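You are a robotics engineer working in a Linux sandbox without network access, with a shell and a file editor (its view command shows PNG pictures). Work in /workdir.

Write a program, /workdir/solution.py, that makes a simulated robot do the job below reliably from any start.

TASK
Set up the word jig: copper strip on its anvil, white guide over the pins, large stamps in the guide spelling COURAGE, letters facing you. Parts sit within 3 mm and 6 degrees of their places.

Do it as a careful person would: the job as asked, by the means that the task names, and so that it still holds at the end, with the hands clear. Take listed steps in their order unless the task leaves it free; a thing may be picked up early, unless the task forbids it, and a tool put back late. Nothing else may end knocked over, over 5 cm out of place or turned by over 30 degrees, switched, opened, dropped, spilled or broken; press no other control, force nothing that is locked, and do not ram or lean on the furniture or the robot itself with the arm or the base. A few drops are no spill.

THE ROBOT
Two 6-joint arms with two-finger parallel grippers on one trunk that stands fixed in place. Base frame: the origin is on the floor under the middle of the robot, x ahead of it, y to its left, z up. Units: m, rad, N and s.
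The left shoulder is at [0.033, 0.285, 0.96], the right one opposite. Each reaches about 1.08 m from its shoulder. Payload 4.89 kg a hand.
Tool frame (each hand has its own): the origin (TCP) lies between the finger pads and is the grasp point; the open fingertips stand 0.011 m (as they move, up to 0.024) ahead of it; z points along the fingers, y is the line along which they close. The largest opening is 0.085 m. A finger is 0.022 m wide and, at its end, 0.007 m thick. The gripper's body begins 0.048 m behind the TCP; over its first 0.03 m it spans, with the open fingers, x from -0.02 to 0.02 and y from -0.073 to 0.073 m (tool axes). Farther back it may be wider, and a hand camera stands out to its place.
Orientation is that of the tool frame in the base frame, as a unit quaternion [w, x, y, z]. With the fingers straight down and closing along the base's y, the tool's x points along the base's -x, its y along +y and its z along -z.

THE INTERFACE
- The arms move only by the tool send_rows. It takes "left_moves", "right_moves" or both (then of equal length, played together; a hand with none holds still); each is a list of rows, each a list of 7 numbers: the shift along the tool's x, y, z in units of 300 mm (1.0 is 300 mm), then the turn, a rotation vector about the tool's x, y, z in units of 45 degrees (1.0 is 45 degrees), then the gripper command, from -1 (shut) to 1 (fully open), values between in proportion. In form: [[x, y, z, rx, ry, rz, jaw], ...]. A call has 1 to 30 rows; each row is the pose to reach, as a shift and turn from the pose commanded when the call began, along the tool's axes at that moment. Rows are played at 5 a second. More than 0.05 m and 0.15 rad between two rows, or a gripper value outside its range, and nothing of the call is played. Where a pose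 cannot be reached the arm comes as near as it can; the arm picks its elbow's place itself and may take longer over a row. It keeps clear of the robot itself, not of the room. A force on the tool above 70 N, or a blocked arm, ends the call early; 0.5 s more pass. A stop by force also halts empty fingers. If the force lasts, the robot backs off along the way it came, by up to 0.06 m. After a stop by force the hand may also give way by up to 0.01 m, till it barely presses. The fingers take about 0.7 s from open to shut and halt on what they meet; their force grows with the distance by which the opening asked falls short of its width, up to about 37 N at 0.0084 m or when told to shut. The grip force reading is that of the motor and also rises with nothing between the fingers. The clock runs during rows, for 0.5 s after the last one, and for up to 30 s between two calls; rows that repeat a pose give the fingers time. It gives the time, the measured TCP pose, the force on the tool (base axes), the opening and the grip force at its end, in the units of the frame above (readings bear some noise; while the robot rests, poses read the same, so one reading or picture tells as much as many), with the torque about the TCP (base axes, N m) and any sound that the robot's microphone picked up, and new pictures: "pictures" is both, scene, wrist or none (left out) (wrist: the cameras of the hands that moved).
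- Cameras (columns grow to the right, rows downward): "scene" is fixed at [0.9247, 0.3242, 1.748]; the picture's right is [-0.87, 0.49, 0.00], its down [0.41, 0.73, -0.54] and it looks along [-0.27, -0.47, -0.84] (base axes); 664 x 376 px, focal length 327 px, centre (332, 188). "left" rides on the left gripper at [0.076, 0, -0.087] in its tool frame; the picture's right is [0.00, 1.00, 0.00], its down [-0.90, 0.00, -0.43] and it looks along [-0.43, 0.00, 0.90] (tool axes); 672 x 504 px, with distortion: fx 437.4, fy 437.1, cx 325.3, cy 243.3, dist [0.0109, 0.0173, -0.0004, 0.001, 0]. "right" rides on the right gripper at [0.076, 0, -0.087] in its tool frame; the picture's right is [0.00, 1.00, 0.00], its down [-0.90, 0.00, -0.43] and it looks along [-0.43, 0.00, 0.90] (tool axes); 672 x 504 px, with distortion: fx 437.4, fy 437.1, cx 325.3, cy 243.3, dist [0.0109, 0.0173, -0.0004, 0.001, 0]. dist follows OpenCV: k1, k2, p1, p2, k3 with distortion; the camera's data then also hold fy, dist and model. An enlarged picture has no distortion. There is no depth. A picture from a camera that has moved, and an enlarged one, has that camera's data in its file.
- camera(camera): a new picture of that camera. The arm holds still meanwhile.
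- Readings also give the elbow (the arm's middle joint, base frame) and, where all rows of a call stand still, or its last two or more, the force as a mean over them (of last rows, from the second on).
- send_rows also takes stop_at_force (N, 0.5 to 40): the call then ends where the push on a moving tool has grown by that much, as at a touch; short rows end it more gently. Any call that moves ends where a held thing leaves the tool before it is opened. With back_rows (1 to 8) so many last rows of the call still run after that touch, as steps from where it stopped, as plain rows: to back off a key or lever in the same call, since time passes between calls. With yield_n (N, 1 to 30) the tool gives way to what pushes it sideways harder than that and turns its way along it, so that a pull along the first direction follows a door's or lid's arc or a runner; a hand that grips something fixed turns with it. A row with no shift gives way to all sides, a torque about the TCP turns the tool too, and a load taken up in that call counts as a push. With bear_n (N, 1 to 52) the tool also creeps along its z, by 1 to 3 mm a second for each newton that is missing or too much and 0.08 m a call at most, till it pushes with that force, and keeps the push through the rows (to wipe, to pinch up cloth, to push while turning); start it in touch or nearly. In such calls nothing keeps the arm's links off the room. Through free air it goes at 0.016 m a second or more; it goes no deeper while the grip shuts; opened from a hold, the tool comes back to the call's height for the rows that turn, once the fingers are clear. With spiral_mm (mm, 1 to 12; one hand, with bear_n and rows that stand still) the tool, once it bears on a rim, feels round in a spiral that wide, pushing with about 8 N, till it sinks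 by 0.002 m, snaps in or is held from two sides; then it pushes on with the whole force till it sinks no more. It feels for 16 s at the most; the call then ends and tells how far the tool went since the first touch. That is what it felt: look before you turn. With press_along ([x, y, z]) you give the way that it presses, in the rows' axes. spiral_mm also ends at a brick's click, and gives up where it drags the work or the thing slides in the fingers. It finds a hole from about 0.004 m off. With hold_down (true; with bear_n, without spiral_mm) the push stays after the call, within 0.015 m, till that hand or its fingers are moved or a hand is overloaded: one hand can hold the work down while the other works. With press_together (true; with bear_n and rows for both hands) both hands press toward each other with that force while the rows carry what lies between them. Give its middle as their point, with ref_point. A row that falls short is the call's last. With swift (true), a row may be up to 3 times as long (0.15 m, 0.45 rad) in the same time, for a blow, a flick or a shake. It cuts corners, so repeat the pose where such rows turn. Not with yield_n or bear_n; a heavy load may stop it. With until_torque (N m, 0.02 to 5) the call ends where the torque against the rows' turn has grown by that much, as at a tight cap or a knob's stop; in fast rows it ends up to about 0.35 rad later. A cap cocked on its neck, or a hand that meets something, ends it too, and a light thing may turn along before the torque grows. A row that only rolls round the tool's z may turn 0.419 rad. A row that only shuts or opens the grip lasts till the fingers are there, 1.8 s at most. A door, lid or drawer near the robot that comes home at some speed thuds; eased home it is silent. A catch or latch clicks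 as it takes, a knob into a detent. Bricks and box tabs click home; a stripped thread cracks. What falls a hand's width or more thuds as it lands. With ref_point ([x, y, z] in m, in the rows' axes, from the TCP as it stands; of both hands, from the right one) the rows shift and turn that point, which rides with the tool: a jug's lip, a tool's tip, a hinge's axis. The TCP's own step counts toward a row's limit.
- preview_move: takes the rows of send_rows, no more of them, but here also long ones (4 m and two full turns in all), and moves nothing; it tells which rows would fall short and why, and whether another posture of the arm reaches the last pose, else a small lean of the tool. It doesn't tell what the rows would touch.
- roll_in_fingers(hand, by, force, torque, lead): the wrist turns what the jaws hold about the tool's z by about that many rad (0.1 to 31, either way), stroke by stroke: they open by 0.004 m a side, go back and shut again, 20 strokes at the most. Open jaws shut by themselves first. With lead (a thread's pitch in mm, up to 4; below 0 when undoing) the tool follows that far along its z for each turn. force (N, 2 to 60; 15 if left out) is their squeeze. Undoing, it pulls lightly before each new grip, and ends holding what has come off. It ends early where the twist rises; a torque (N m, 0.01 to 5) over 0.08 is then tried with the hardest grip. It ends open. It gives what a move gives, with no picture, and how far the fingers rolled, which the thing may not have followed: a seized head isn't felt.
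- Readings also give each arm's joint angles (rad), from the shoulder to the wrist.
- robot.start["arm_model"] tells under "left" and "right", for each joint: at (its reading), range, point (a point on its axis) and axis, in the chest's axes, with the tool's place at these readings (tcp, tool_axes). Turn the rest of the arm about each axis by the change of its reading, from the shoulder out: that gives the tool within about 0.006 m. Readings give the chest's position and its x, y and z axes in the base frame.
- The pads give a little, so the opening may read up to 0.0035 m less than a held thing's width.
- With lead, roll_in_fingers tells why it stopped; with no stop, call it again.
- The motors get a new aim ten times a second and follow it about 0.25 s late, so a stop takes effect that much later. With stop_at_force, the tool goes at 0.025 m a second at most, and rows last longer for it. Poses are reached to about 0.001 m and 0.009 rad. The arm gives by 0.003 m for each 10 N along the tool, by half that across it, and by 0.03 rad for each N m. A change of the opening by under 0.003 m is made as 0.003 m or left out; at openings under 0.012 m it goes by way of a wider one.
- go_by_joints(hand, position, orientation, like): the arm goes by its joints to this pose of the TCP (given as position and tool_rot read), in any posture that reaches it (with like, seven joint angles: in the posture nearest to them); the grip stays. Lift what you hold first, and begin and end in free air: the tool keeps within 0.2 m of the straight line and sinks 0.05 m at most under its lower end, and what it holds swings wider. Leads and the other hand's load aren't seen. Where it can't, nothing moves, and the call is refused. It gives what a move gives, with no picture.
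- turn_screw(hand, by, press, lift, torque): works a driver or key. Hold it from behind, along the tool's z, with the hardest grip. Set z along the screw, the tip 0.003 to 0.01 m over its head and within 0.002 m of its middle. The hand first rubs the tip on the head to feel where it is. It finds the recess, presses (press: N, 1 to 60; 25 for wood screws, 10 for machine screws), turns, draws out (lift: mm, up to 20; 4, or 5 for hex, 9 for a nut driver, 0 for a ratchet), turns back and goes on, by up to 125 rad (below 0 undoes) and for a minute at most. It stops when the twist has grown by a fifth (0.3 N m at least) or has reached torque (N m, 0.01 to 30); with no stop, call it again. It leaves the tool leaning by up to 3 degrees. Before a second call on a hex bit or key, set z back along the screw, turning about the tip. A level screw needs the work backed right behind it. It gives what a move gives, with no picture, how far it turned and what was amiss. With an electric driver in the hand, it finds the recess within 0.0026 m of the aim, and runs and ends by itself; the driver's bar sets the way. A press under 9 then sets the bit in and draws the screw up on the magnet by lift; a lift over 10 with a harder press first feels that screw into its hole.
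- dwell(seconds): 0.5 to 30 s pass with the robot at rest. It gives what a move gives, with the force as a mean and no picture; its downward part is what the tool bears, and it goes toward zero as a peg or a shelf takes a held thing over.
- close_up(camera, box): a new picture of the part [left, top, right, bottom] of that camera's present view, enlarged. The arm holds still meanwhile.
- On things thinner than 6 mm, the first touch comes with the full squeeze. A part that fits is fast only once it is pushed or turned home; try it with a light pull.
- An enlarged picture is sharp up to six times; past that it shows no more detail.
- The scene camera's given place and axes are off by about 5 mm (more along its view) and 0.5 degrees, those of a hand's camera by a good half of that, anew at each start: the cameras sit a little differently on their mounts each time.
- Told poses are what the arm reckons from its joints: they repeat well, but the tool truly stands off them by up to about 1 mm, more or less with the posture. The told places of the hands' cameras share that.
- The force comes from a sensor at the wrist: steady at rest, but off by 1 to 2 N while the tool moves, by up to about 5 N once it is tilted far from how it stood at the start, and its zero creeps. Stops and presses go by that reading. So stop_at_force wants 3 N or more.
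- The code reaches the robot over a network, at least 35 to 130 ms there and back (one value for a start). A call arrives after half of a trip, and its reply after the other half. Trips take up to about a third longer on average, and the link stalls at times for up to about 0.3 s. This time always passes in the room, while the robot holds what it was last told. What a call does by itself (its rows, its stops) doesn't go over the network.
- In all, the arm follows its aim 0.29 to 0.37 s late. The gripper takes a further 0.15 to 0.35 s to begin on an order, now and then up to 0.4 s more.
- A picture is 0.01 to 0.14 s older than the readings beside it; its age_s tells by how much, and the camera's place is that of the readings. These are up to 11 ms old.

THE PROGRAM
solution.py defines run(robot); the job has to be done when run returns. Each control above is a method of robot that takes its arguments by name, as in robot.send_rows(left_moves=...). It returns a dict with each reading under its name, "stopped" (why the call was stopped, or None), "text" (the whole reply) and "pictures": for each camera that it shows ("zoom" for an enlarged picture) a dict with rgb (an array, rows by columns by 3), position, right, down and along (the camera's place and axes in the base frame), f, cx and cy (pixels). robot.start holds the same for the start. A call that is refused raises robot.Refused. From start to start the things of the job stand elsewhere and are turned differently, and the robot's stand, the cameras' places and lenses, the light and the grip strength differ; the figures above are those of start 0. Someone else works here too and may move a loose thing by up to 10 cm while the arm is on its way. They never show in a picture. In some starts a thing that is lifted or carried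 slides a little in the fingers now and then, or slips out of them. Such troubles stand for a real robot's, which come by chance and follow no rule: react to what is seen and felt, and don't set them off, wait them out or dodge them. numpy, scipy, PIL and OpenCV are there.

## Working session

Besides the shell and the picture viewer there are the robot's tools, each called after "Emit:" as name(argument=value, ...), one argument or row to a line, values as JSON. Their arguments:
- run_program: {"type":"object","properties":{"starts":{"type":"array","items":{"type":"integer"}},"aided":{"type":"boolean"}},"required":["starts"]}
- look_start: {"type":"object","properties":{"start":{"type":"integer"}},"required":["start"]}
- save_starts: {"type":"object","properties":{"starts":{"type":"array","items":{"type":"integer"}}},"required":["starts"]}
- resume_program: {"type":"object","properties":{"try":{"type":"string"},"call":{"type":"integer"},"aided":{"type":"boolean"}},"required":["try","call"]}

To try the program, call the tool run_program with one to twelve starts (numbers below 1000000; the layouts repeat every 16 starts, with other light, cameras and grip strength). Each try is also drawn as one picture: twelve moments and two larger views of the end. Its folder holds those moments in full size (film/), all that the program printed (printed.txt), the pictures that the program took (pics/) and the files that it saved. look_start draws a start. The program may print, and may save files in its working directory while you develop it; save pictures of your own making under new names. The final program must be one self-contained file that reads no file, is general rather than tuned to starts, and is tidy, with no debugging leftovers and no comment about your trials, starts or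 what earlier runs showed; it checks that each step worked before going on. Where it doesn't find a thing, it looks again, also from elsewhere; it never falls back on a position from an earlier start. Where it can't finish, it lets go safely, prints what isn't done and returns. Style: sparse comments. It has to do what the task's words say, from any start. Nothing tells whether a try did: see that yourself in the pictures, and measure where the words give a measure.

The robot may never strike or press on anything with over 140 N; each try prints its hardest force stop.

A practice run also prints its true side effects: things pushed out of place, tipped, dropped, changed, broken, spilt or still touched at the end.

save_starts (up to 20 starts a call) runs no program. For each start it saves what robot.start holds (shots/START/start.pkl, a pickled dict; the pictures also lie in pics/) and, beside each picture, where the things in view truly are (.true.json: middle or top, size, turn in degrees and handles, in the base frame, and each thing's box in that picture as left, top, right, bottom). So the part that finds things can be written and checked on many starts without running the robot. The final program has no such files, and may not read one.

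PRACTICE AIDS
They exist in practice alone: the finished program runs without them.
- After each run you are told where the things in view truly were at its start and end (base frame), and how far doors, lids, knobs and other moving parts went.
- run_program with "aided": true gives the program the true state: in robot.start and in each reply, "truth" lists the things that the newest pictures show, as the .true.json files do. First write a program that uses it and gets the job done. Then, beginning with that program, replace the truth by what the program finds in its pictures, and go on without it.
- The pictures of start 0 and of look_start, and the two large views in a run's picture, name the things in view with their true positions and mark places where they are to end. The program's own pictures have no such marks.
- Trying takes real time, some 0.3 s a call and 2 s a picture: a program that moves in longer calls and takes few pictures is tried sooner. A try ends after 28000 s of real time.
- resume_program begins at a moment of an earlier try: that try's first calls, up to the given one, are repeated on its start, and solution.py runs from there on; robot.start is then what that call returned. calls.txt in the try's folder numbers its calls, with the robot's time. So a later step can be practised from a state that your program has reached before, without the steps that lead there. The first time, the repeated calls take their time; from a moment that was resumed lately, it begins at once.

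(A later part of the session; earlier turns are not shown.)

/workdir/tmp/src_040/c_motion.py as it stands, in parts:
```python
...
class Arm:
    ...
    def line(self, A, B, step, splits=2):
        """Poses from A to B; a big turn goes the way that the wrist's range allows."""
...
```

Emit:
run_program(
  starts=[112,113,114,115,116,117,118,119,120,121,122,123],
  aided=false,
)

```text
start 112: the program ran to its end; ended at 516 s after 259 calls; force stops 0; side effects: none; picture: runs/040_start112/film.png
truly, at the start (base frame, m): copper strip middle [0.79, -0.258, 0.822], turned -90.0 degrees; stamp guide middle [0.891, -0.084, 0.821], turned 111.0 degrees; large letter stamp middle [0.88, 0.174, 0.846], turned -90.0 degrees; large letter stamp middle [0.88, -0.242, 0.846], turned -90.0 degrees; large letter stamp middle [0.88, -0.306, 0.846], turned -90.0 degrees; large letter stamp middle [0.88, -0.274, 0.846], turned -90.0 degrees; large letter stamp middle [0.88, 0.206, 0.846], turned -90.0 degrees; large letter stamp middle [0.88, 0.11, 0.846], turned -90.0 degrees; large letter stamp middle [0.88, 0.142, 0.846], turned -90.0 degrees; word jig middle [0.795, -0.05, 0.842], turned -90.0 degrees; spare letter stamp middle [0.88, -0.21, 0.846], turned -90.0 degrees; blue work board middle [0.835, -0.05, 0.815], turned -90.0 degrees
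truly, at the end (base frame, m): stamp guide middle [0.795, -0.05, 0.857], turned 90.0 degrees; large letter stamp middle [0.795, 0.004, 0.876], turned -90.0 degrees; large letter stamp middle [0.795, -0.014, 0.876], turned -90.0 degrees; large letter stamp middle [0.795, -0.032, 0.876], turned -90.0 degrees; large letter stamp middle [0.796, -0.05, 0.876], turned -90.0 degrees; large letter stamp middle [0.796, -0.068, 0.876], turned -90.0 degrees; large letter stamp middle [0.796, -0.086, 0.876], turned -90.0 degrees; large letter stamp middle [0.796, -0.104, 0.876], turned -90.0 degrees
truly, parts that move: silverware drawer slides from 0 (shut) to 330 (open) mm: 0 at the start, 0 to 0 on the way, 0 at the end; silver blank length turns from 0 (shut) to 75 (open) degrees: 0 at the start, 0 to 0 on the way, 0 at the end; tool drawer slides from 0 (shut) to 330 (open) mm: 0 at the start, 0 to 0 on the way, 0 at the end
The jig is set up for COURAGE.

start 113: the program ran to its end; ended at 477 s after 249 calls; force stops 0; side effects: none; picture: runs/040_start113/film.png
truly, at the start (base frame, m): copper strip middle [0.79, -0.158, 0.822], turned -90.0 degrees; stamp guide middle [0.895, 0.05, 0.821], turned -90.0 degrees; large letter stamp middle [0.88, 0.274, 0.846], turned -90.0 degrees; large letter stamp middle [0.88, -0.142, 0.846], turned -90.0 degrees; large letter stamp middle [0.88, -0.206, 0.846], turned -90.0 degrees; large letter stamp middle [0.88, -0.174, 0.846], turned -90.0 degrees; large letter stamp middle [0.88, 0.306, 0.846], turned -90.0 degrees; large letter stamp middle [0.88, 0.21, 0.846], turned -90.0 degrees; large letter stamp middle [0.88, 0.242, 0.846], turned -90.0 degrees
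truly, at the end (base frame, m): copper strip middle [0.795, 0.05, 0.838], turned -90.0 degrees; stamp guide middle [0.795, 0.05, 0.857], turned -90.0 degrees; large letter stamp middle [0.796, 0.104, 0.876], turned -90.0 degrees; large letter stamp middle [0.795, 0.086, 0.876], turned -90.0 degrees; large letter stamp middle [0.796, 0.068, 0.876], turned -90.0 degrees; large letter stamp middle [0.796, 0.05, 0.876], turned -90.0 degrees; large letter stamp middle [0.796, 0.032, 0.876], turned -90.0 degrees; large letter stamp middle [0.796, 0.014, 0.876], turned -90.0 degrees; large letter stamp middle [0.796, -0.004, 0.876], turned -90.0 degrees
truly, parts that move: silverware drawer slides from 0 (shut) to 330 (open) mm: 0 at the start, 0 to 0 on the way, 0 at the end; silver blank length turns from 0 (shut) to 75 (open) degrees: 0 at the start, 0 to 0 on the way, 0 at the end; tool drawer slides from 0 (shut) to 330 (open) mm: 0 at the start, 0 to 0 on the way, 0 at the end; silver blank length turns from 0 (shut) to 75 (open) degrees: 0 at the start, 0 to 0 on the way, 0 at the end; silver blank length turns from 0 (shut) to 75 (open) degrees: 0 at the start, 0 to 0 on the way, 0 at the end; silver blank length turns from 0 (shut) to 75 (open) degrees: 0 at the start, 0 to 0 on the way, 0 at the end
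The jig is set up for COURAGE.

start 114: the program ran to its end; ended at 949 s after 512 calls; force stops 0; side effects: none; picture: runs/040_start114/film.png
truly, at the start (base frame, m): copper strip middle [0.64, -0.158, 0.822], turned -90.0 degrees; stamp guide middle [0.573, -0.055, 0.816], turned 91.0 degrees; large letter stamp middle [0.73, 0.274, 0.846], turned -90.0 degrees; large letter stamp middle [0.73, -0.142, 0.846], turned -90.0 degrees; large letter stamp middle [0.73, -0.206, 0.846], turned -90.0 degrees; large letter stamp middle [0.73, -0.174, 0.846], turned -90.0 degrees; large letter stamp middle [0.73, 0.306, 0.846], turned -90.0 degrees; large letter stamp middle [0.73, 0.21, 0.846], turned -90.0 degrees; large letter stamp middle [0.73, 0.242, 0.846], turned -90.0 degrees; spare letter stamp middle [0.73, -0.11, 0.846], turned -90.0 degrees; word jig middle [0.645, 0.05, 0.842], turned -90.0 degrees; blue work board middle [0.685, 0.05, 0.815], turned -90.0 degrees; notebook page middle [0.916, -0.018, 0.811], its own corners [[0.815, 0.057, 0.811], [0.812, -0.089, 0.811], [1.017, -0.093, 0.811], [1.019, 0.053, 0.811]], 100% lying open
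truly, at the end (base frame, m): stamp guide middle [0.646, 0.05, 0.857], turned 90.0 degrees; large letter stamp middle [0.646, 0.104, 0.876], turned -90.0 degrees; large letter stamp middle [0.646, 0.086, 0.876], turned -90.0 degrees; large letter stamp middle [0.645, 0.068, 0.876], turned -90.0 degrees; large letter stamp middle [0.645, 0.05, 0.876], turned -90.0 degrees; large letter stamp middle [0.645, 0.032, 0.876], turned -90.0 degrees; large letter stamp middle [0.645, 0.014, 0.876], turned -90.0 degrees; large letter stamp middle [0.646, -0.004, 0.876], turned -90.0 degrees; punch pin middle [0.8, -0.61, 0.873], slid to 0.0 (shut 0.0, open 0.016)
truly, parts that move: silverware drawer slides from 0 (shut) to 330 (open) mm: 0 at the start, 0 to 0 on the way, 0 at the end; silver blank length turns from 0 (shut) to 75 (open) degrees: 0 at the start, 0 to 0 on the way, 0 at the end; tool drawer slides from 0 (shut) to 330 (open) mm: 0 at the start, 0 to 0 on the way, 0 at the end; silver blank length turns from 0 (shut) to 75 (open) degrees: 0 at the start, 0 to 0 on the way, 0 at the end; silver blank length turns from 0 (shut) to 75 (open) degrees: 0 at the start, 0 to 0 on the way, 0 at the end; silver blank length turns from 0 (shut) to 75 (open) degrees: 0 at the start, 0 to 0 on the way, 0 at the end; punch pin slides from 0 (shut) to 16 (open) mm: 0 at the start, 0 to 0 on the way, 0 at the end
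Setback: the stamp slipped out of the fingers.
Setback: the stamp slipped out of the fingers.
Setback: the stamp is no longer where it was.
Setback: the stamp slipped out of the fingers.
The jig is set up for COURAGE.

start 115: the program ran to its end; ended at 655 s after 340 calls; force stops 0; side effects: none; picture: runs/040_start115/film.png
truly, at the start (base frame, m): copper strip middle [0.79, -0.258, 0.822], turned -90.0 degrees; stamp guide middle [0.895, -0.05, 0.821], turned -90.0 degrees; large letter stamp middle [0.88, 0.174, 0.846], turned -90.0 degrees; large letter stamp middle [0.88, -0.242, 0.846], turned -90.0 degrees; large letter stamp middle [0.88, -0.306, 0.846], turned -90.0 degrees; large letter stamp middle [0.88, -0.274, 0.846], turned -90.0 degrees; large letter stamp middle [0.88, 0.206, 0.846], turned -90.0 degrees; large letter stamp middle [0.88, 0.11, 0.846], turned -90.0 degrees; large letter stamp middle [0.88, 0.142, 0.846], turned -90.0 degrees; spare letter stamp middle [0.88, -0.21, 0.846], turned -90.0 degrees; word jig middle [0.795, -0.05, 0.842], turned -90.0 degrees; blue work board middle [0.835, -0.05, 0.815], turned -90.0 degrees
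truly, at the end (base frame, m): copper strip middle [0.795, -0.05, 0.838], turned -90.0 degrees; stamp guide middle [0.795, -0.05, 0.857], turned -90.0 degrees; large letter stamp middle [0.796, 0.004, 0.876], turned -90.0 degrees; large letter stamp middle [0.795, -0.014, 0.876], turned -90.0 degrees; large letter stamp middle [0.795, -0.032, 0.876], turned -90.0 degrees; large letter stamp middle [0.795, -0.05, 0.876], turned -90.0 degrees; large letter stamp middle [0.796, -0.068, 0.876], turned -90.0 degrees; large letter stamp middle [0.796, -0.086, 0.876], turned -90.0 degrees; large letter stamp middle [0.796, -0.104, 0.876], turned -90.0 degrees
truly, parts that move: silverware drawer slides from 0 (shut) to 330 (open) mm: 0 at the start, 0 to 0 on the way, 0 at the end; silver blank length turns from 0 (shut) to 75 (open) degrees: 0 at the start, 0 to 0 on the way, 0 at the end; tool drawer slides from 0 (shut) to 330 (open) mm: 0 at the start, 0 to 0 on the way, 0 at the end; silver blank length turns from 0 (shut) to 75 (open) degrees: 0 at the start, 0 to 0 on the way, 0 at the end; silver blank length turns from 0 (shut) to 75 (open) degrees: 0 at the start, 0 to 0 on the way, 0 at the end
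Setback: the stamp slipped out of the fingers.
Setback: the stamp slipped out of the fingers.
The jig is set up for COURAGE.

start 116: the program ran to its end; ended at 483 s after 254 calls; force stops 0; side effects: none; picture: runs/040_start116/film.png
truly, at the start (base frame, m): copper strip middle [0.74, -0.258, 0.822], turned -90.0 degrees; stamp guide middle [0.895, 0.107, 0.818], turned 100.0 degrees; large letter stamp middle [0.83, 0.174, 0.846], turned -90.0 degrees; large letter stamp middle [0.83, -0.242, 0.846], turned -90.0 degrees; large letter stamp middle [0.83, -0.306, 0.846], turned -90.0 degrees; large letter stamp middle [0.83, -0.274, 0.846], turned -90.0 degrees; large letter stamp middle [0.83, 0.206, 0.846], turned -90.0 degrees; large letter stamp middle [0.83, 0.11, 0.846], turned -90.0 degrees; large letter stamp middle [0.83, 0.142, 0.846], turned -90.0 degrees; word jig middle [0.745, -0.05, 0.842], turned -90.0 degrees; spare letter stamp middle [0.83, -0.21, 0.846], turned -90.0 degrees
truly, at the end (base frame, m): stamp guide middle [0.745, -0.05, 0.857], turned 90.0 degrees; large letter stamp middle [0.745, 0.004, 0.876], turned -90.0 degrees; large letter stamp middle [0.745, -0.014, 0.876], turned -90.0 degrees; large letter stamp middle [0.745, -0.032, 0.876], turned -90.0 degrees; large letter stamp middle [0.745, -0.05, 0.876], turned -90.0 degrees; large letter stamp middle [0.746, -0.068, 0.876], turned -90.0 degrees; large letter stamp middle [0.746, -0.086, 0.876], turned -90.0 degrees; large letter stamp middle [0.746, -0.104, 0.876], turned -90.0 degrees
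truly, parts that move: silverware drawer slides from 0 (shut) to 330 (open) mm: 0 at the start, 0 to 0 on the way, 0 at the end; silver blank length turns from 0 (shut) to 75 (open) degrees: 0 at the start, 0 to 0 on the way, 0 at the end; silver blank length turns from 0 (shut) to 75 (open) degrees: 0 at the start, 0 to 0 on the way, 0 at the end; silver blank length turns from 0 (shut) to 75 (open) degrees: 0 at the start, 0 to 0 on the way, 0 at the end; silver blank length turns from 0 (shut) to 75 (open) degrees: 0 at the start, 0 to 0 on the way, 0 at the end; tool drawer slides from 0 (shut) to 330 (open) mm: 0 at the start, 0 to 0 on the way, 0 at the end
The jig is set up for COURAGE.

start 117: the program ran to its end; ended at 558 s after 308 calls; force stops 0; side effects: none; picture: runs/040_start117/film.png
truly, at the start (base frame, m): copper strip middle [0.69, -0.158, 0.822], turned -90.0 degrees; stamp guide middle [0.626, -0.115, 0.817], turned -88.0 degrees; large letter stamp middle [0.78, 0.274, 0.846], turned -90.0 degrees; large letter stamp middle [0.78, -0.142, 0.846], turned -90.0 degrees; large letter stamp middle [0.78, -0.206, 0.846], turned -90.0 degrees; large letter stamp middle [0.78, -0.174, 0.846], turned -90.0 degrees; large letter stamp middle [0.78, 0.306, 0.846], turned -90.0 degrees; large letter stamp middle [0.78, 0.21, 0.846], turned -90.0 degrees; large letter stamp middle [0.78, 0.242, 0.846], turned -90.0 degrees; spare letter stamp middle [0.78, -0.11, 0.846], turned -90.0 degrees; brass key tag middle [0.895, 0.45, 0.801], turned -85.0 degrees; finished cuff bracelet middle [0.902, 0.35, 0.803], turned -10.0 degrees; word jig middle [0.695, 0.05, 0.842], turned -90.0 degrees; blue work board middle [0.735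, 0.05, 0.815], turned -90.0 degrees
truly, at the end (base frame, m): stamp guide middle [0.695, 0.05, 0.857], turned -90.0 degrees; large letter stamp middle [0.695, 0.104, 0.876], turned -90.0 degrees; large letter stamp middle [0.695, 0.086, 0.876], turned -90.0 degrees; large letter stamp middle [0.695, 0.068, 0.876], turned -90.0 degrees; large letter stamp middle [0.695, 0.05, 0.876], turned -90.0 degrees; large letter stamp middle [0.695, 0.032, 0.876], turned -90.0 degrees; large letter stamp middle [0.695, 0.014, 0.876], turned -90.0 degrees; large letter stamp middle [0.694, -0.004, 0.876], turned -90.0 degrees; punch lever middle [0.875, -0.61, 1.048], turned to -0.0 degrees (shut 0.0, open 80.0)
truly, parts that move: punch lever turns from 0 (shut) to 80 (open) degrees: -0 at the start, -0 to -0 on the way, -0 at the end; silverware drawer slides from 0 (shut) to 330 (open) mm: 0 at the start, 0 to 0 on the way, 0 at the end; silver blank length turns from 0 (shut) to 75 (open) degrees: 0 at the start, 0 to 0 on the way, 0 at the end; tool drawer slides from 0 (shut) to 330 (open) mm: 0 at the start, 0 to 0 on the way, 0 at the end; silver blank length turns from 0 (shut) to 75 (open) degrees: 0 at the start, 0 to 0 on the way, 0 at the end; silver blank length turns from 0 (shut) to 75 (open) degrees: 0 at the start, 0 to 0 on the way, 0 at the end; silver blank length turns from 0 (shut) to 75 (open) degrees: 0 at the start, 0 to 0 on the way, 0 at the end
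Setback: the stamp slipped out of the fingers.
The jig is set up for COURAGE.

start 118: the program ran to its end; ended at 546 s after 271 calls; force stops 0; side effects: none; picture: runs/040_start118/film.png
truly, at the start (base frame, m): copper strip middle [0.74, -0.208, 0.822], turned -90.0 degrees; stamp guide middle [0.845, 0.0, 0.821], turned -90.0 degrees; large letter stamp middle [0.83, 0.224, 0.846], turned -90.0 degrees; large letter stamp middle [0.83, -0.192, 0.846], turned -90.0 degrees; large letter stamp middle [0.83, -0.256, 0.846], turned -90.0 degrees; large letter stamp middle [0.83, -0.224, 0.846], turned -90.0 degrees; large letter stamp middle [0.83, 0.256, 0.846], turned -90.0 degrees; large letter stamp middle [0.83, 0.16, 0.846], turned -90.0 degrees; large letter stamp middle [0.83, 0.192, 0.846], turned -90.0 degrees; spare letter stamp middle [0.83, -0.16, 0.846], turned -90.0 degrees
truly, at the end (base frame, m): copper strip middle [0.745, -0.001, 0.838], turned -90.0 degrees; stamp guide middle [0.745, 0.0, 0.857], turned -90.0 degrees; large letter stamp middle [0.745, 0.053, 0.876], turned -90.0 degrees; large letter stamp middle [0.745, 0.035, 0.876], turned -90.0 degrees; large letter stamp middle [0.745, 0.018, 0.876], turned -90.0 degrees; large letter stamp middle [0.745, -0.001, 0.876], turned -90.0 degrees; large letter stamp middle [0.745, -0.019, 0.876], turned -90.0 degrees; large letter stamp middle [0.745, -0.036, 0.876], turned -90.0 degrees; large letter stamp middle [0.745, -0.054, 0.876], turned -90.0 degrees
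truly, parts that move: silverware drawer slides from 0 (shut) to 330 (open) mm: 0 at the start, 0 to 0 on the way, 0 at the end; silver blank length turns from 0 (shut) to 75 (open) degrees: 0 at the start, 0 to 0 on the way, 0 at the end; tool drawer slides from 0 (shut) to 330 (open) mm: 0 at the start, 0 to 0 on the way, 0 at the end; silver blank length turns from 0 (shut) to 75 (open) degrees: 0 at the start, 0 to 0 on the way, 0 at the end; silver blank length turns from 0 (shut) to 75 (open) degrees: 0 at the start, 0 to 0 on the way, 0 at the end; silver blank length turns from 0 (shut) to 75 (open) degrees: 0 at the start, 0 to 0 on the way, 0 at the end
Setback: the guide is no longer where it was.
The jig is set up for COURAGE.

start 119: the program ran to its end; ended at 495 s after 248 calls; force stops 0; side effects: none; picture: runs/040_start119/film.png
truly, at the start (base frame, m): copper strip middle [0.79, -0.108, 0.822], turned -90.0 degrees; stamp guide middle [0.895, 0.1, 0.821], turned -90.0 degrees; large letter stamp middle [0.88, 0.324, 0.846], turned -90.0 degrees; large letter stamp middle [0.88, -0.092, 0.846], turned -90.0 degrees; large letter stamp middle [0.88, -0.156, 0.846], turned -90.0 degrees; large letter stamp middle [0.88, -0.124, 0.846], turned -90.0 degrees; large letter stamp middle [0.88, 0.356, 0.846], turned -90.0 degrees; large letter stamp middle [0.88, 0.26, 0.846], turned -90.0 degrees; large letter stamp middle [0.88, 0.292, 0.846], turned -90.0 degrees
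truly, at the end (base frame, m): stamp guide middle [0.795, 0.101, 0.857], turned -90.0 degrees; large letter stamp middle [0.795, 0.154, 0.876], turned -90.0 degrees; large letter stamp middle [0.796, 0.136, 0.876], turned -90.0 degrees; large letter stamp middle [0.796, 0.118, 0.876], turned -90.0 degrees; large letter stamp middle [0.795, 0.1, 0.876], turned -90.0 degrees; large letter stamp middle [0.795, 0.082, 0.876], turned -90.0 degrees; large letter stamp middle [0.795, 0.064, 0.876], turned -90.0 degrees; large letter stamp middle [0.795, 0.047, 0.876], turned -90.0 degrees
truly, parts that move: silverware drawer slides from 0 (shut) to 330 (open) mm: 0 at the start, 0 to 0 on the way, 0 at the end; silver blank length turns from 0 (shut) to 75 (open) degrees: 0 at the start, 0 to 0 on the way, 0 at the end; tool drawer slides from 0 (shut) to 330 (open) mm: 0 at the start, 0 to 0 on the way, 0 at the end; silver blank length turns from 0 (shut) to 75 (open) degrees: 0 at the start, 0 to 0 on the way, 0 at the end; silver blank length turns from 0 (shut) to 75 (open) degrees: 0 at the start, 0 to 0 on the way, 0 at the end; silver blank length turns from 0 (shut) to 75 (open) degrees: 0 at the start, 0 to 0 on the way, 0 at the end
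The jig is set up for COURAGE.

start 120: the program ran to its end; ended at 471 s after 248 calls; force stops 0; side effects: none; picture: runs/040_start120/film.png
truly, at the start (base frame, m): copper strip middle [0.69, -0.158, 0.822], turned -90.0 degrees; stamp guide middle [0.795, 0.05, 0.821], turned -90.0 degrees; large letter stamp middle [0.78, 0.274, 0.846], turned -90.0 degrees; large letter stamp middle [0.78, -0.142, 0.846], turned -90.0 degrees; large letter stamp middle [0.78, -0.206, 0.846], turned -90.0 degrees; large letter stamp middle [0.78, -0.174, 0.846], turned -90.0 degrees; large letter stamp middle [0.78, 0.306, 0.846], turned -90.0 degrees; large letter stamp middle [0.78, 0.21, 0.846], turned -90.0 degrees; large letter stamp middle [0.78, 0.242, 0.846], turned -90.0 degrees; spare letter stamp middle [0.78, -0.11, 0.846], turned -90.0 degrees; word jig middle [0.695, 0.05, 0.842], turned -90.0 degrees; blue work board middle [0.735, 0.05, 0.815], turned -90.0 degrees
truly, at the end (base frame, m): copper strip middle [0.695, 0.05, 0.838], turned -90.0 degrees; stamp guide middle [0.695, 0.05, 0.857], turned -90.0 degrees; large letter stamp middle [0.695, 0.104, 0.876], turned -90.0 degrees; large letter stamp middle [0.695, 0.086, 0.876], turned -90.0 degrees; large letter stamp middle [0.695, 0.068, 0.876], turned -90.0 degrees; large letter stamp middle [0.695, 0.05, 0.876], turned -90.0 degrees; large letter stamp middle [0.695, 0.032, 0.876], turned -90.0 degrees; large letter stamp middle [0.695, 0.014, 0.876], turned -90.0 degrees; large letter stamp middle [0.695, -0.004, 0.876], turned -90.0 degrees
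truly, parts that move: silverware drawer slides from 0 (shut) to 330 (open) mm: 0 at the start, 0 to 0 on the way, 0 at the end; silver blank length turns from 0 (shut) to 75 (open) degrees: 0 at the start, 0 to 0 on the way, 0 at the end; tool drawer slides from 0 (shut) to 330 (open) mm: 0 at the start, 0 to 0 on the way, 0 at the end; silver blank length turns from 0 (shut) to 75 (open) degrees: 0 at the start, 0 to 0 on the way, 0 at the end; silver blank length turns from 0 (shut) to 75 (open) degrees: 0 at the start, 0 to 0 on the way, 0 at the end; silver blank length turns from 0 (shut) to 75 (open) degrees: 0 at the start, 0 to 0 on the way, 0 at the end
The jig is set up for COURAGE.

start 121: the program ran to its end; ended at 782 s after 423 calls; force stops 0; side effects: none; picture: runs/040_start121/film.png
truly, at the start (base frame, m): copper strip middle [0.69, -0.258, 0.822], turned -90.0 degrees; stamp guide middle [0.795, -0.05, 0.821], turned -90.0 degrees; large letter stamp middle [0.78, 0.174, 0.846], turned -90.0 degrees; large letter stamp middle [0.78, -0.242, 0.846], turned -90.0 degrees; large letter stamp middle [0.78, -0.306, 0.846], turned -90.0 degrees; large letter stamp middle [0.78, -0.274, 0.846], turned -90.0 degrees; large letter stamp middle [0.78, 0.206, 0.846], turned -90.0 degrees; large letter stamp middle [0.78, 0.11, 0.846], turned -90.0 degrees; large letter stamp middle [0.78, 0.142, 0.846], turned -90.0 degrees; spare letter stamp middle [0.78, -0.21, 0.846], turned -90.0 degrees; word jig middle [0.695, -0.05, 0.842], turned -90.0 degrees; blue work board middle [0.735, -0.05, 0.815], turned -90.0 degrees
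truly, at the end (base frame, m): stamp guide middle [0.695, -0.05, 0.857], turned -90.0 degrees; large letter stamp middle [0.696, 0.004, 0.876], turned -90.0 degrees; large letter stamp middle [0.695, -0.014, 0.876], turned -90.0 degrees; large letter stamp middle [0.695, -0.032, 0.876], turned -90.0 degrees; large letter stamp middle [0.695, -0.05, 0.876], turned -90.0 degrees; large letter stamp middle [0.695, -0.068, 0.876], turned -90.0 degrees; large letter stamp middle [0.696, -0.086, 0.876], turned -90.0 degrees; large letter stamp middle [0.695, -0.105, 0.876], turned -90.0 degrees
truly, parts that move: silverware drawer slides from 0 (shut) to 330 (open) mm: 0 at the start, 0 to 0 on the way, 0 at the end; silver blank length turns from 0 (shut) to 75 (open) degrees: 0 at the start, 0 to 0 on the way, 0 at the end; tool drawer slides from 0 (shut) to 330 (open) mm: 0 at the start, 0 to 0 on the way, 0 at the end; silver blank length turns from 0 (shut) to 75 (open) degrees: 0 at the start, 0 to 0 on the way, 0 at the end; silver blank length turns from 0 (shut) to 75 (open) degrees: 0 at the start, 0 to 0 on the way, 0 at the end; silver blank length turns from 0 (shut) to 75 (open) degrees: 0 at the start, 0 to 0 on the way, 0 at the end
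Setback: the guide is no longer where it was.
Setback: the stamp slipped out of the fingers.
Setback: the stamp slipped out of the fingers.
Setback: the stamp slipped out of the fingers.
The jig is set up for COURAGE.

start 122: the program ran to its end; ended at 846 s after 437 calls; force stops 0; side effects: none; picture: runs/040_start122/film.png
truly, at the start (base frame, m): copper strip middle [0.74, -0.108, 0.822], turned -90.0 degrees; stamp guide middle [0.845, 0.1, 0.821], turned -90.0 degrees; large letter stamp middle [0.83, 0.324, 0.846], turned -90.0 degrees; large letter stamp middle [0.83, -0.092, 0.846], turned -90.0 degrees; large letter stamp middle [0.83, -0.156, 0.846], turned -90.0 degrees; large letter stamp middle [0.83, -0.124, 0.846], turned -90.0 degrees; large letter stamp middle [0.83, 0.356, 0.846], turned -90.0 degrees; large letter stamp middle [0.83, 0.26, 0.846], turned -90.0 degrees; large letter stamp middle [0.83, 0.292, 0.846], turned -90.0 degrees; spare letter stamp middle [0.83, -0.06, 0.846], turned -90.0 degrees; word jig middle [0.745, 0.1, 0.842], turned -90.0 degrees; blue work board middle [0.785, 0.1, 0.815], turned -90.0 degrees
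truly, at the end (base frame, m): copper strip middle [0.745, 0.101, 0.838], turned -90.0 degrees; stamp guide middle [0.745, 0.1, 0.857], turned -90.0 degrees; large letter stamp middle [0.745, 0.154, 0.876], turned -90.0 degrees; large letter stamp middle [0.745, 0.136, 0.876], turned -90.0 degrees; large letter stamp middle [0.745, 0.118, 0.876], turned -90.0 degrees; large letter stamp middle [0.745, 0.1, 0.876], turned -90.0 degrees; large letter stamp middle [0.745, 0.082, 0.876], turned -90.0 degrees; large letter stamp middle [0.745, 0.064, 0.876], turned -90.0 degrees; large letter stamp middle [0.746, 0.046, 0.876], turned -91.0 degrees
truly, parts that move: silverware drawer slides from 0 (shut) to 330 (open) mm: 0 at the start, 0 to 0 on the way, 0 at the end; silver blank length turns from 0 (shut) to 75 (open) degrees: 0 at the start, 0 to 0 on the way, 0 at the end; tool drawer slides from 0 (shut) to 330 (open) mm: 0 at the start, 0 to 0 on the way, 0 at the end; silver blank length turns from 0 (shut) to 75 (open) degrees: 0 at the start, 0 to 0 on the way, 0 at the end; silver blank length turns from 0 (shut) to 75 (open) degrees: 0 at the start, 0 to 0 on the way, 0 at the end; stock drawer slides from 0 (shut) to 330 (open) mm: 0 at the start, 0 to 0 on the way, 0 at the end; silver blank length turns from 0 (shut) to 75 (open) degrees: 0 at the start, 0 to 0 on the way, 0 at the end
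Setback: the stamp slipped out of the fingers.
Setback: the stamp slipped out of the fingers.
Setback: the stamp slipped out of the fingers.
Setback: the stamp slipped out of the fingers.
The jig is set up for COURAGE.

start 123: the program ran to its end; ended at 527 s after 275 calls; force stops 0; side effects: none; picture: runs/040_start123/film.png
truly, at the start (base frame, m): copper strip middle [0.79, -0.108, 0.822], turned -90.0 degrees; stamp guide middle [0.895, 0.1, 0.821], turned -90.0 degrees; large letter stamp middle [0.88, 0.324, 0.846], turned -90.0 degrees; large letter stamp middle [0.88, -0.092, 0.846], turned -90.0 degrees; large letter stamp middle [0.88, -0.156, 0.846], turned -90.0 degrees; large letter stamp middle [0.88, -0.124, 0.846], turned -90.0 degrees; large letter stamp middle [0.88, 0.356, 0.846], turned -90.0 degrees; large letter stamp middle [0.88, 0.26, 0.846], turned -90.0 degrees; large letter stamp middle [0.88, 0.292, 0.846], turned -90.0 degrees
truly, at the end (base frame, m): copper strip middle [0.795, 0.1, 0.838], turned -90.0 degrees; stamp guide middle [0.796, 0.1, 0.857], turned -90.0 degrees; large letter stamp middle [0.796, 0.154, 0.876], turned -90.0 degrees; large letter stamp middle [0.795, 0.136, 0.876], turned -90.0 degrees; large letter stamp middle [0.795, 0.118, 0.876], turned -90.0 degrees; large letter stamp middle [0.795, 0.1, 0.876], turned -90.0 degrees; large letter stamp middle [0.796, 0.082, 0.876], turned -90.0 degrees; large letter stamp middle [0.796, 0.064, 0.876], turned -90.0 degrees; large letter stamp middle [0.796, 0.046, 0.876], turned -90.0 degrees
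truly, parts that move: silverware drawer slides from 0 (shut) to 330 (open) mm: 0 at the start, 0 to 0 on the way, 0 at the end; silver blank length turns from 0 (shut) to 75 (open) degrees: 0 at the start, 0 to 0 on the way, 0 at the end; tool drawer slides from 0 (shut) to 330 (open) mm: 0 at the start, 0 to 0 on the way, 0 at the end
The jig is set up for COURAGE.
```

```bash
cd /workdir && cmp solution.py tmp/solution_040.py && echo same; ls runs/040_start112 runs/040_start112/film; ls runs/040_start112/pics | tail -8; tail -5 runs/040_start112/calls.txt
```

```text
same
runs/040_start112:
calls.txt
film
film.png
pics
printed.txt
solution.py

runs/040_start112/film:
00_0s.png
01_21s.png
02_66s.png
03_104s.png
04_126s.png
05_163s.png
06_198s.png
07_248s.png
08_294s.png
09_365s.png
10_433s.png
11_516s.png
286_zoom.json
286_zoom.png
287_zoom.json
287_zoom.png
291_zoom.json
291_zoom.png
292_zoom.json
292_zoom.png
255 508.4 s close_up
256 513.1 s send_rows
257 514.2 s send_rows
258 515.3 s send_rows
259 516.4 s send_rows
```

View /workdir/runs/040_start114/film.png

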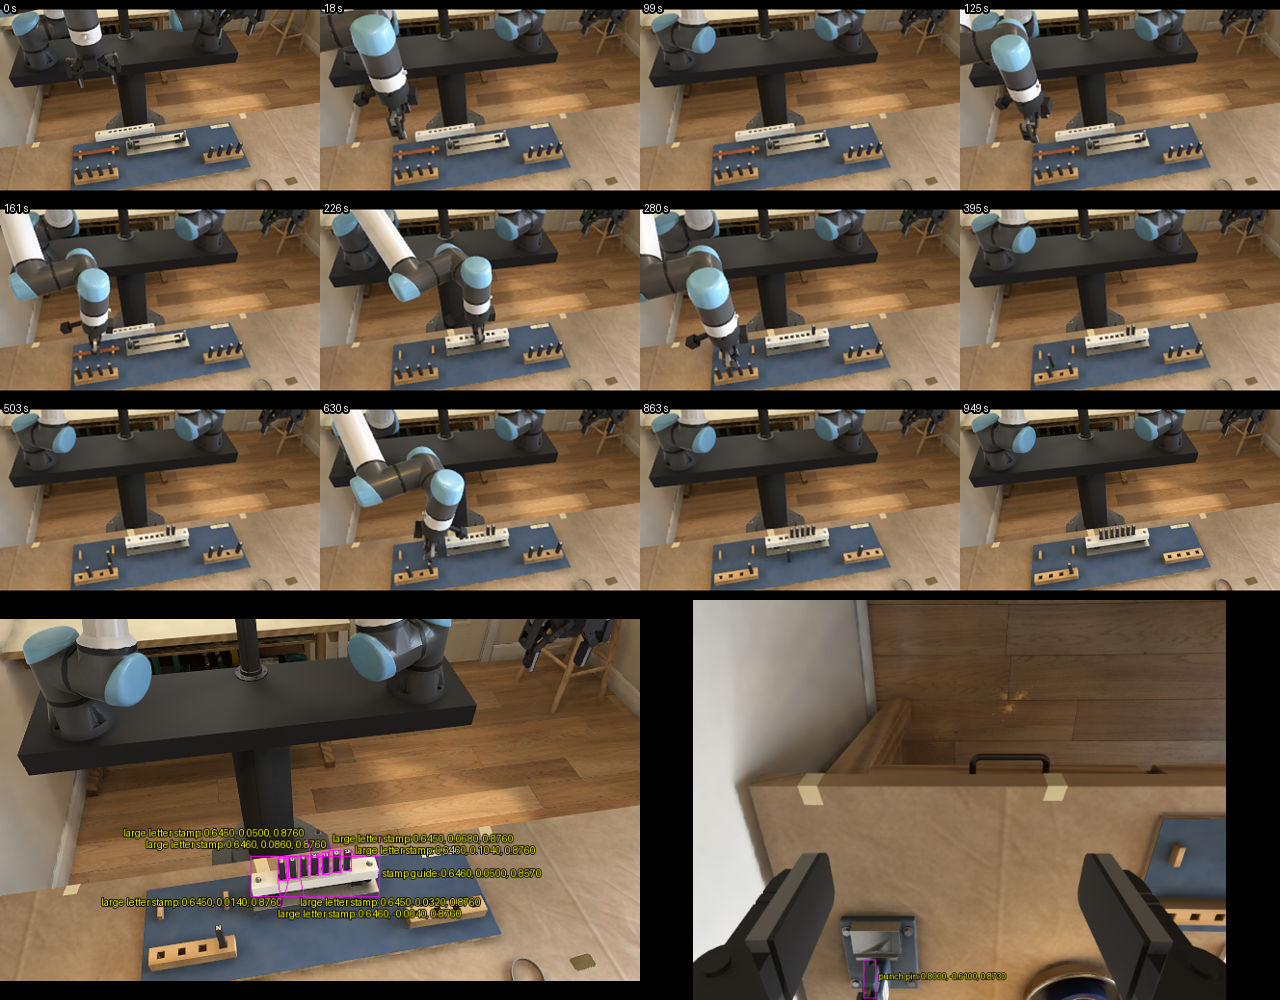

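```bash
cd /workdir && python - <<'E'
import glob, cv2, numpy as np, os
tiles=[]
for s in range(112,124):
    f=sorted(glob.glob(f'runs/040_start{s}/pics/*_zoom.png'), key=lambda p:int(os.path.basename(p).split('_')[0]))[-1]
    im=cv2.resize(cv2.imread(f),(500,375),interpolation=cv2.INTER_AREA)
    cv2.putText(im,str(s),(6,24),0,0.8,(0,255,255),2); tiles.append(im)
cv2.imwrite('tmp/ends_040.png',np.vstack([np.hstack(tiles[i:i+3]) for i in range(0,12,3)]))
E
cat runs/040_start1*/printed.txt | sort | uniq -c
```

```text
      2 Setback: the guide is no longer where it was.
      1 Setback: the stamp is no longer where it was.
     13 Setback: the stamp slipped out of the fingers.
     12 The jig is set up for COURAGE.
```

View /workdir/tmp/ends_040.png

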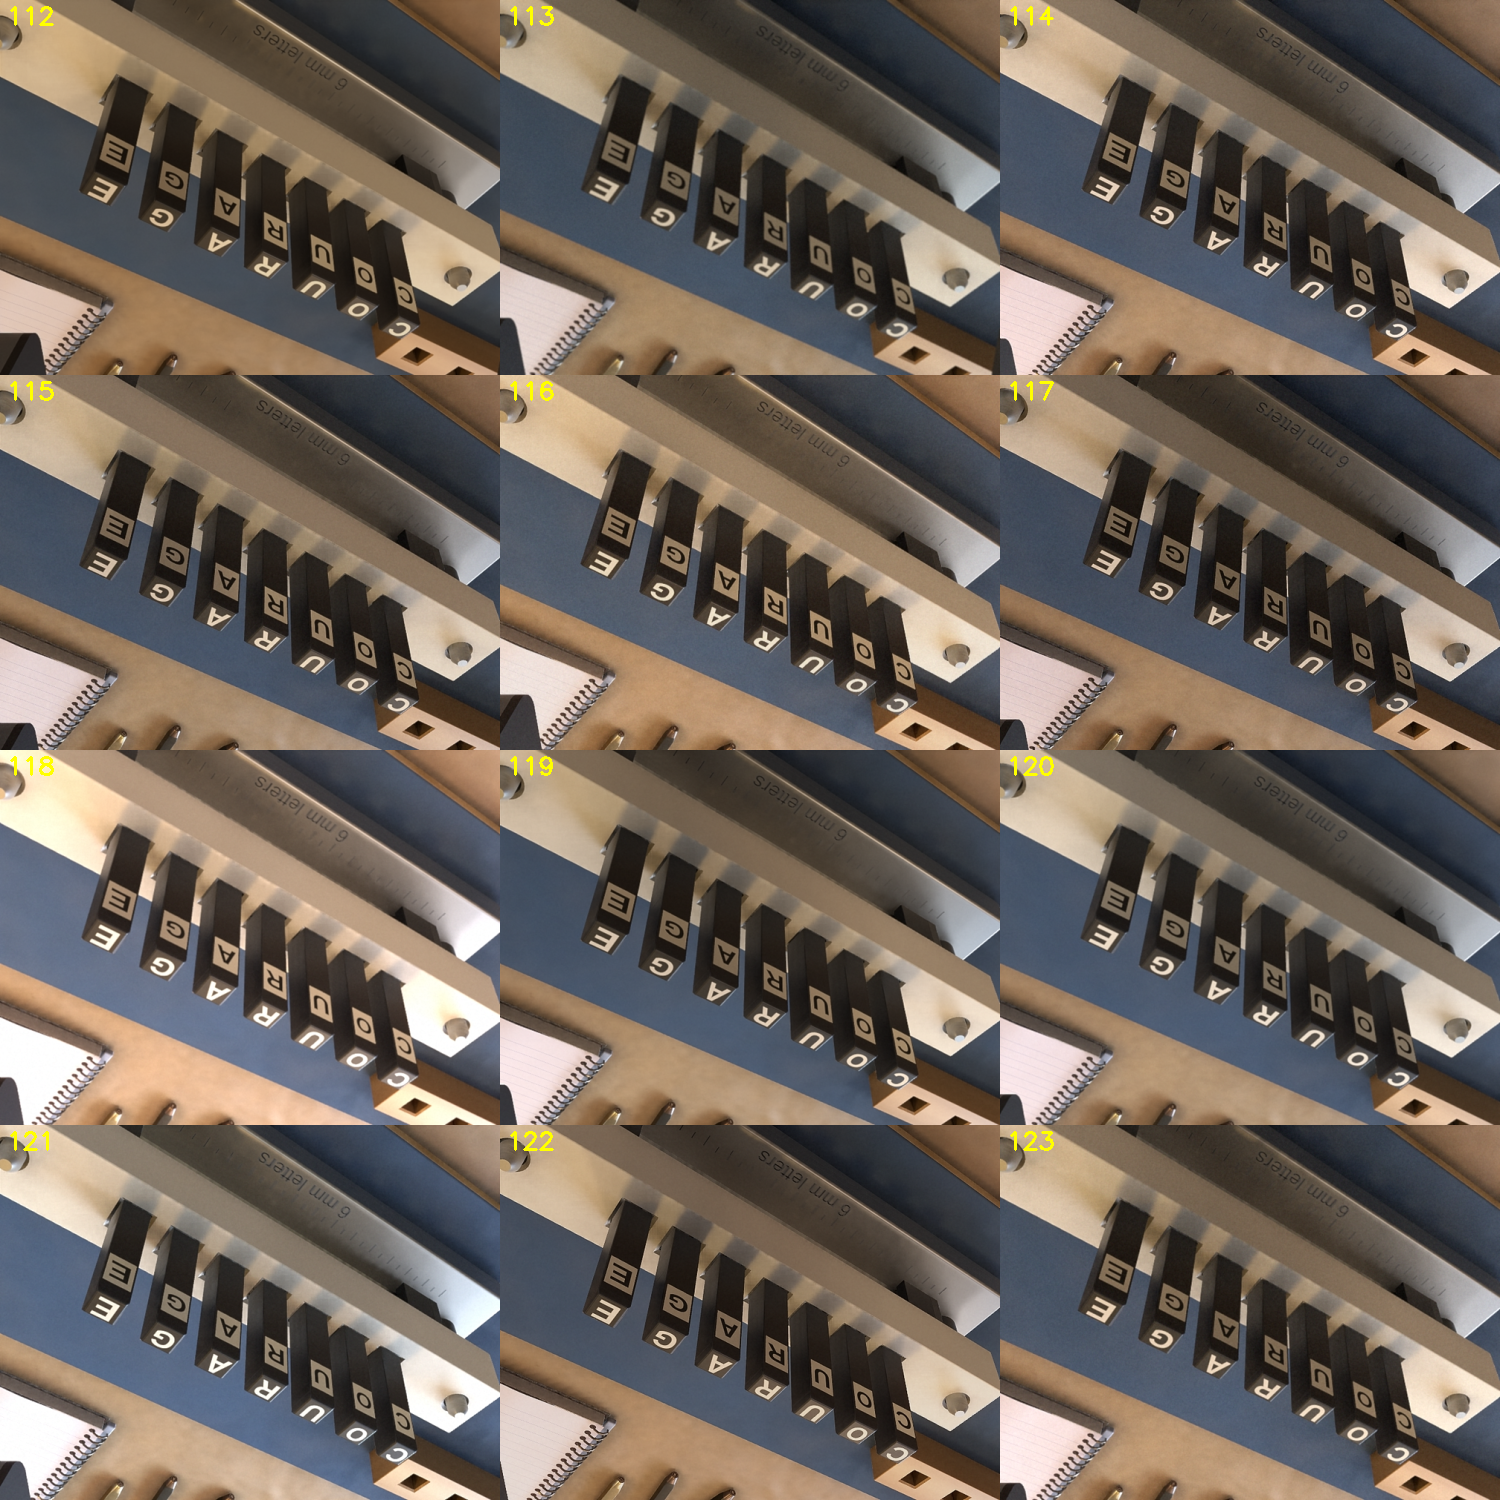

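```bash
cd /workdir && python - <<'E'
import glob, cv2, numpy as np, os, json
J={112:(.795,-.05),114:(.645,.05),116:(.745,-.05),117:(.695,.05),119:(.795,.1),121:(.695,-.05)}
rows=[]
for s,(x,y) in J.items():
    best=[]
    for f in sorted(glob.glob(f'runs/040_start{s}/pics/*_zoom.png'), key=lambda p:int(os.path.basename(p).split('_')[0])):
        c=json.load(open(f[:-4]+'.json')); c=c.get('camera',c) if isinstance(c.get('camera'),dict) else c
        im=cv2.imread(f); R=np.array([c['right'],c['down'],c['along']])
        gy,gx=np.meshgrid(np.linspace(.115,-.115,690),np.linspace(.025,-.025,150))
        P=(np.dstack([gx+x,gy+y,np.full_like(gx,.839)])-c['position'])@R.T
        uv=(c['f']*P[...,:2]/P[...,2:]+(c['cx'],c['cy'])).astype(np.float32)
        top=cv2.remap(im,uv,None,cv2.INTER_LINEAR); m=top[62:88,130:560].astype(float)+10
        red=np.mean(m[...,2]/m[...,1]>1.45)
        if red>0.75 and (top[50:100,100:590].sum(2)>0).mean()>0.99: best.append((f,top))
    f,top=best[-1]; cv2.putText(top,f'{s} {os.path.basename(f)}',(4,18),0,0.6,(0,255,255),2)
    for v in (-76,76): cv2.line(top,(int(345+3*v),45),(int(345+3*v),105),(0,255,0),1)
    rows.append(top)
cv2.imwrite('tmp/strips_040.png',np.vstack([np.hstack(rows[i:i+2]) for i in range(0,6,2)]))
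E
```

```text
(no output)
```

View /workdir/tmp/strips_040.png

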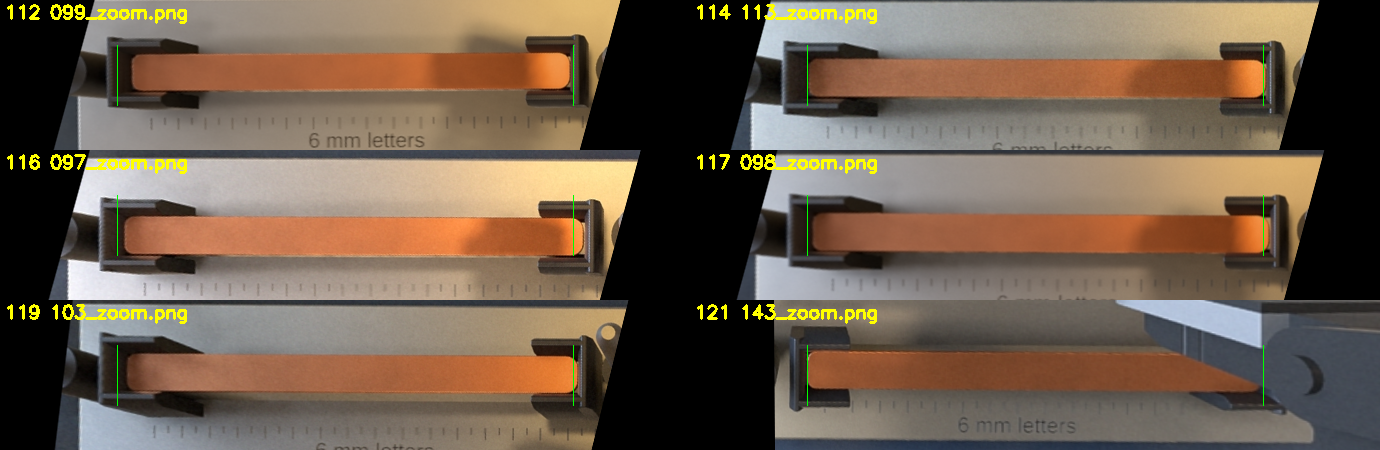

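```bash
cd /workdir && cmp solution.py runs/040_start123/solution.py && echo "delivered file = tested file"; grep -nE "open\(|truth|pickle|HARNESS|imread|imwrite" solution.py || echo "no file access or harness"; grep -c slipped runs/040_start1*/printed.txt | tr '\n' ' '
```

```text
delivered file = tested file
no file access or harness
runs/040_start112/printed.txt:0 runs/040_start113/printed.txt:0 runs/040_start114/printed.txt:3 runs/040_start115/printed.txt:2 runs/040_start116/printed.txt:0 runs/040_start117/printed.txt:1 runs/040_start118/printed.txt:0 runs/040_start119/printed.txt:0 runs/040_start120/printed.txt:0 runs/040_start121/printed.txt:3 runs/040_start122/printed.txt:4 runs/040_start123/printed.txt:0 
```

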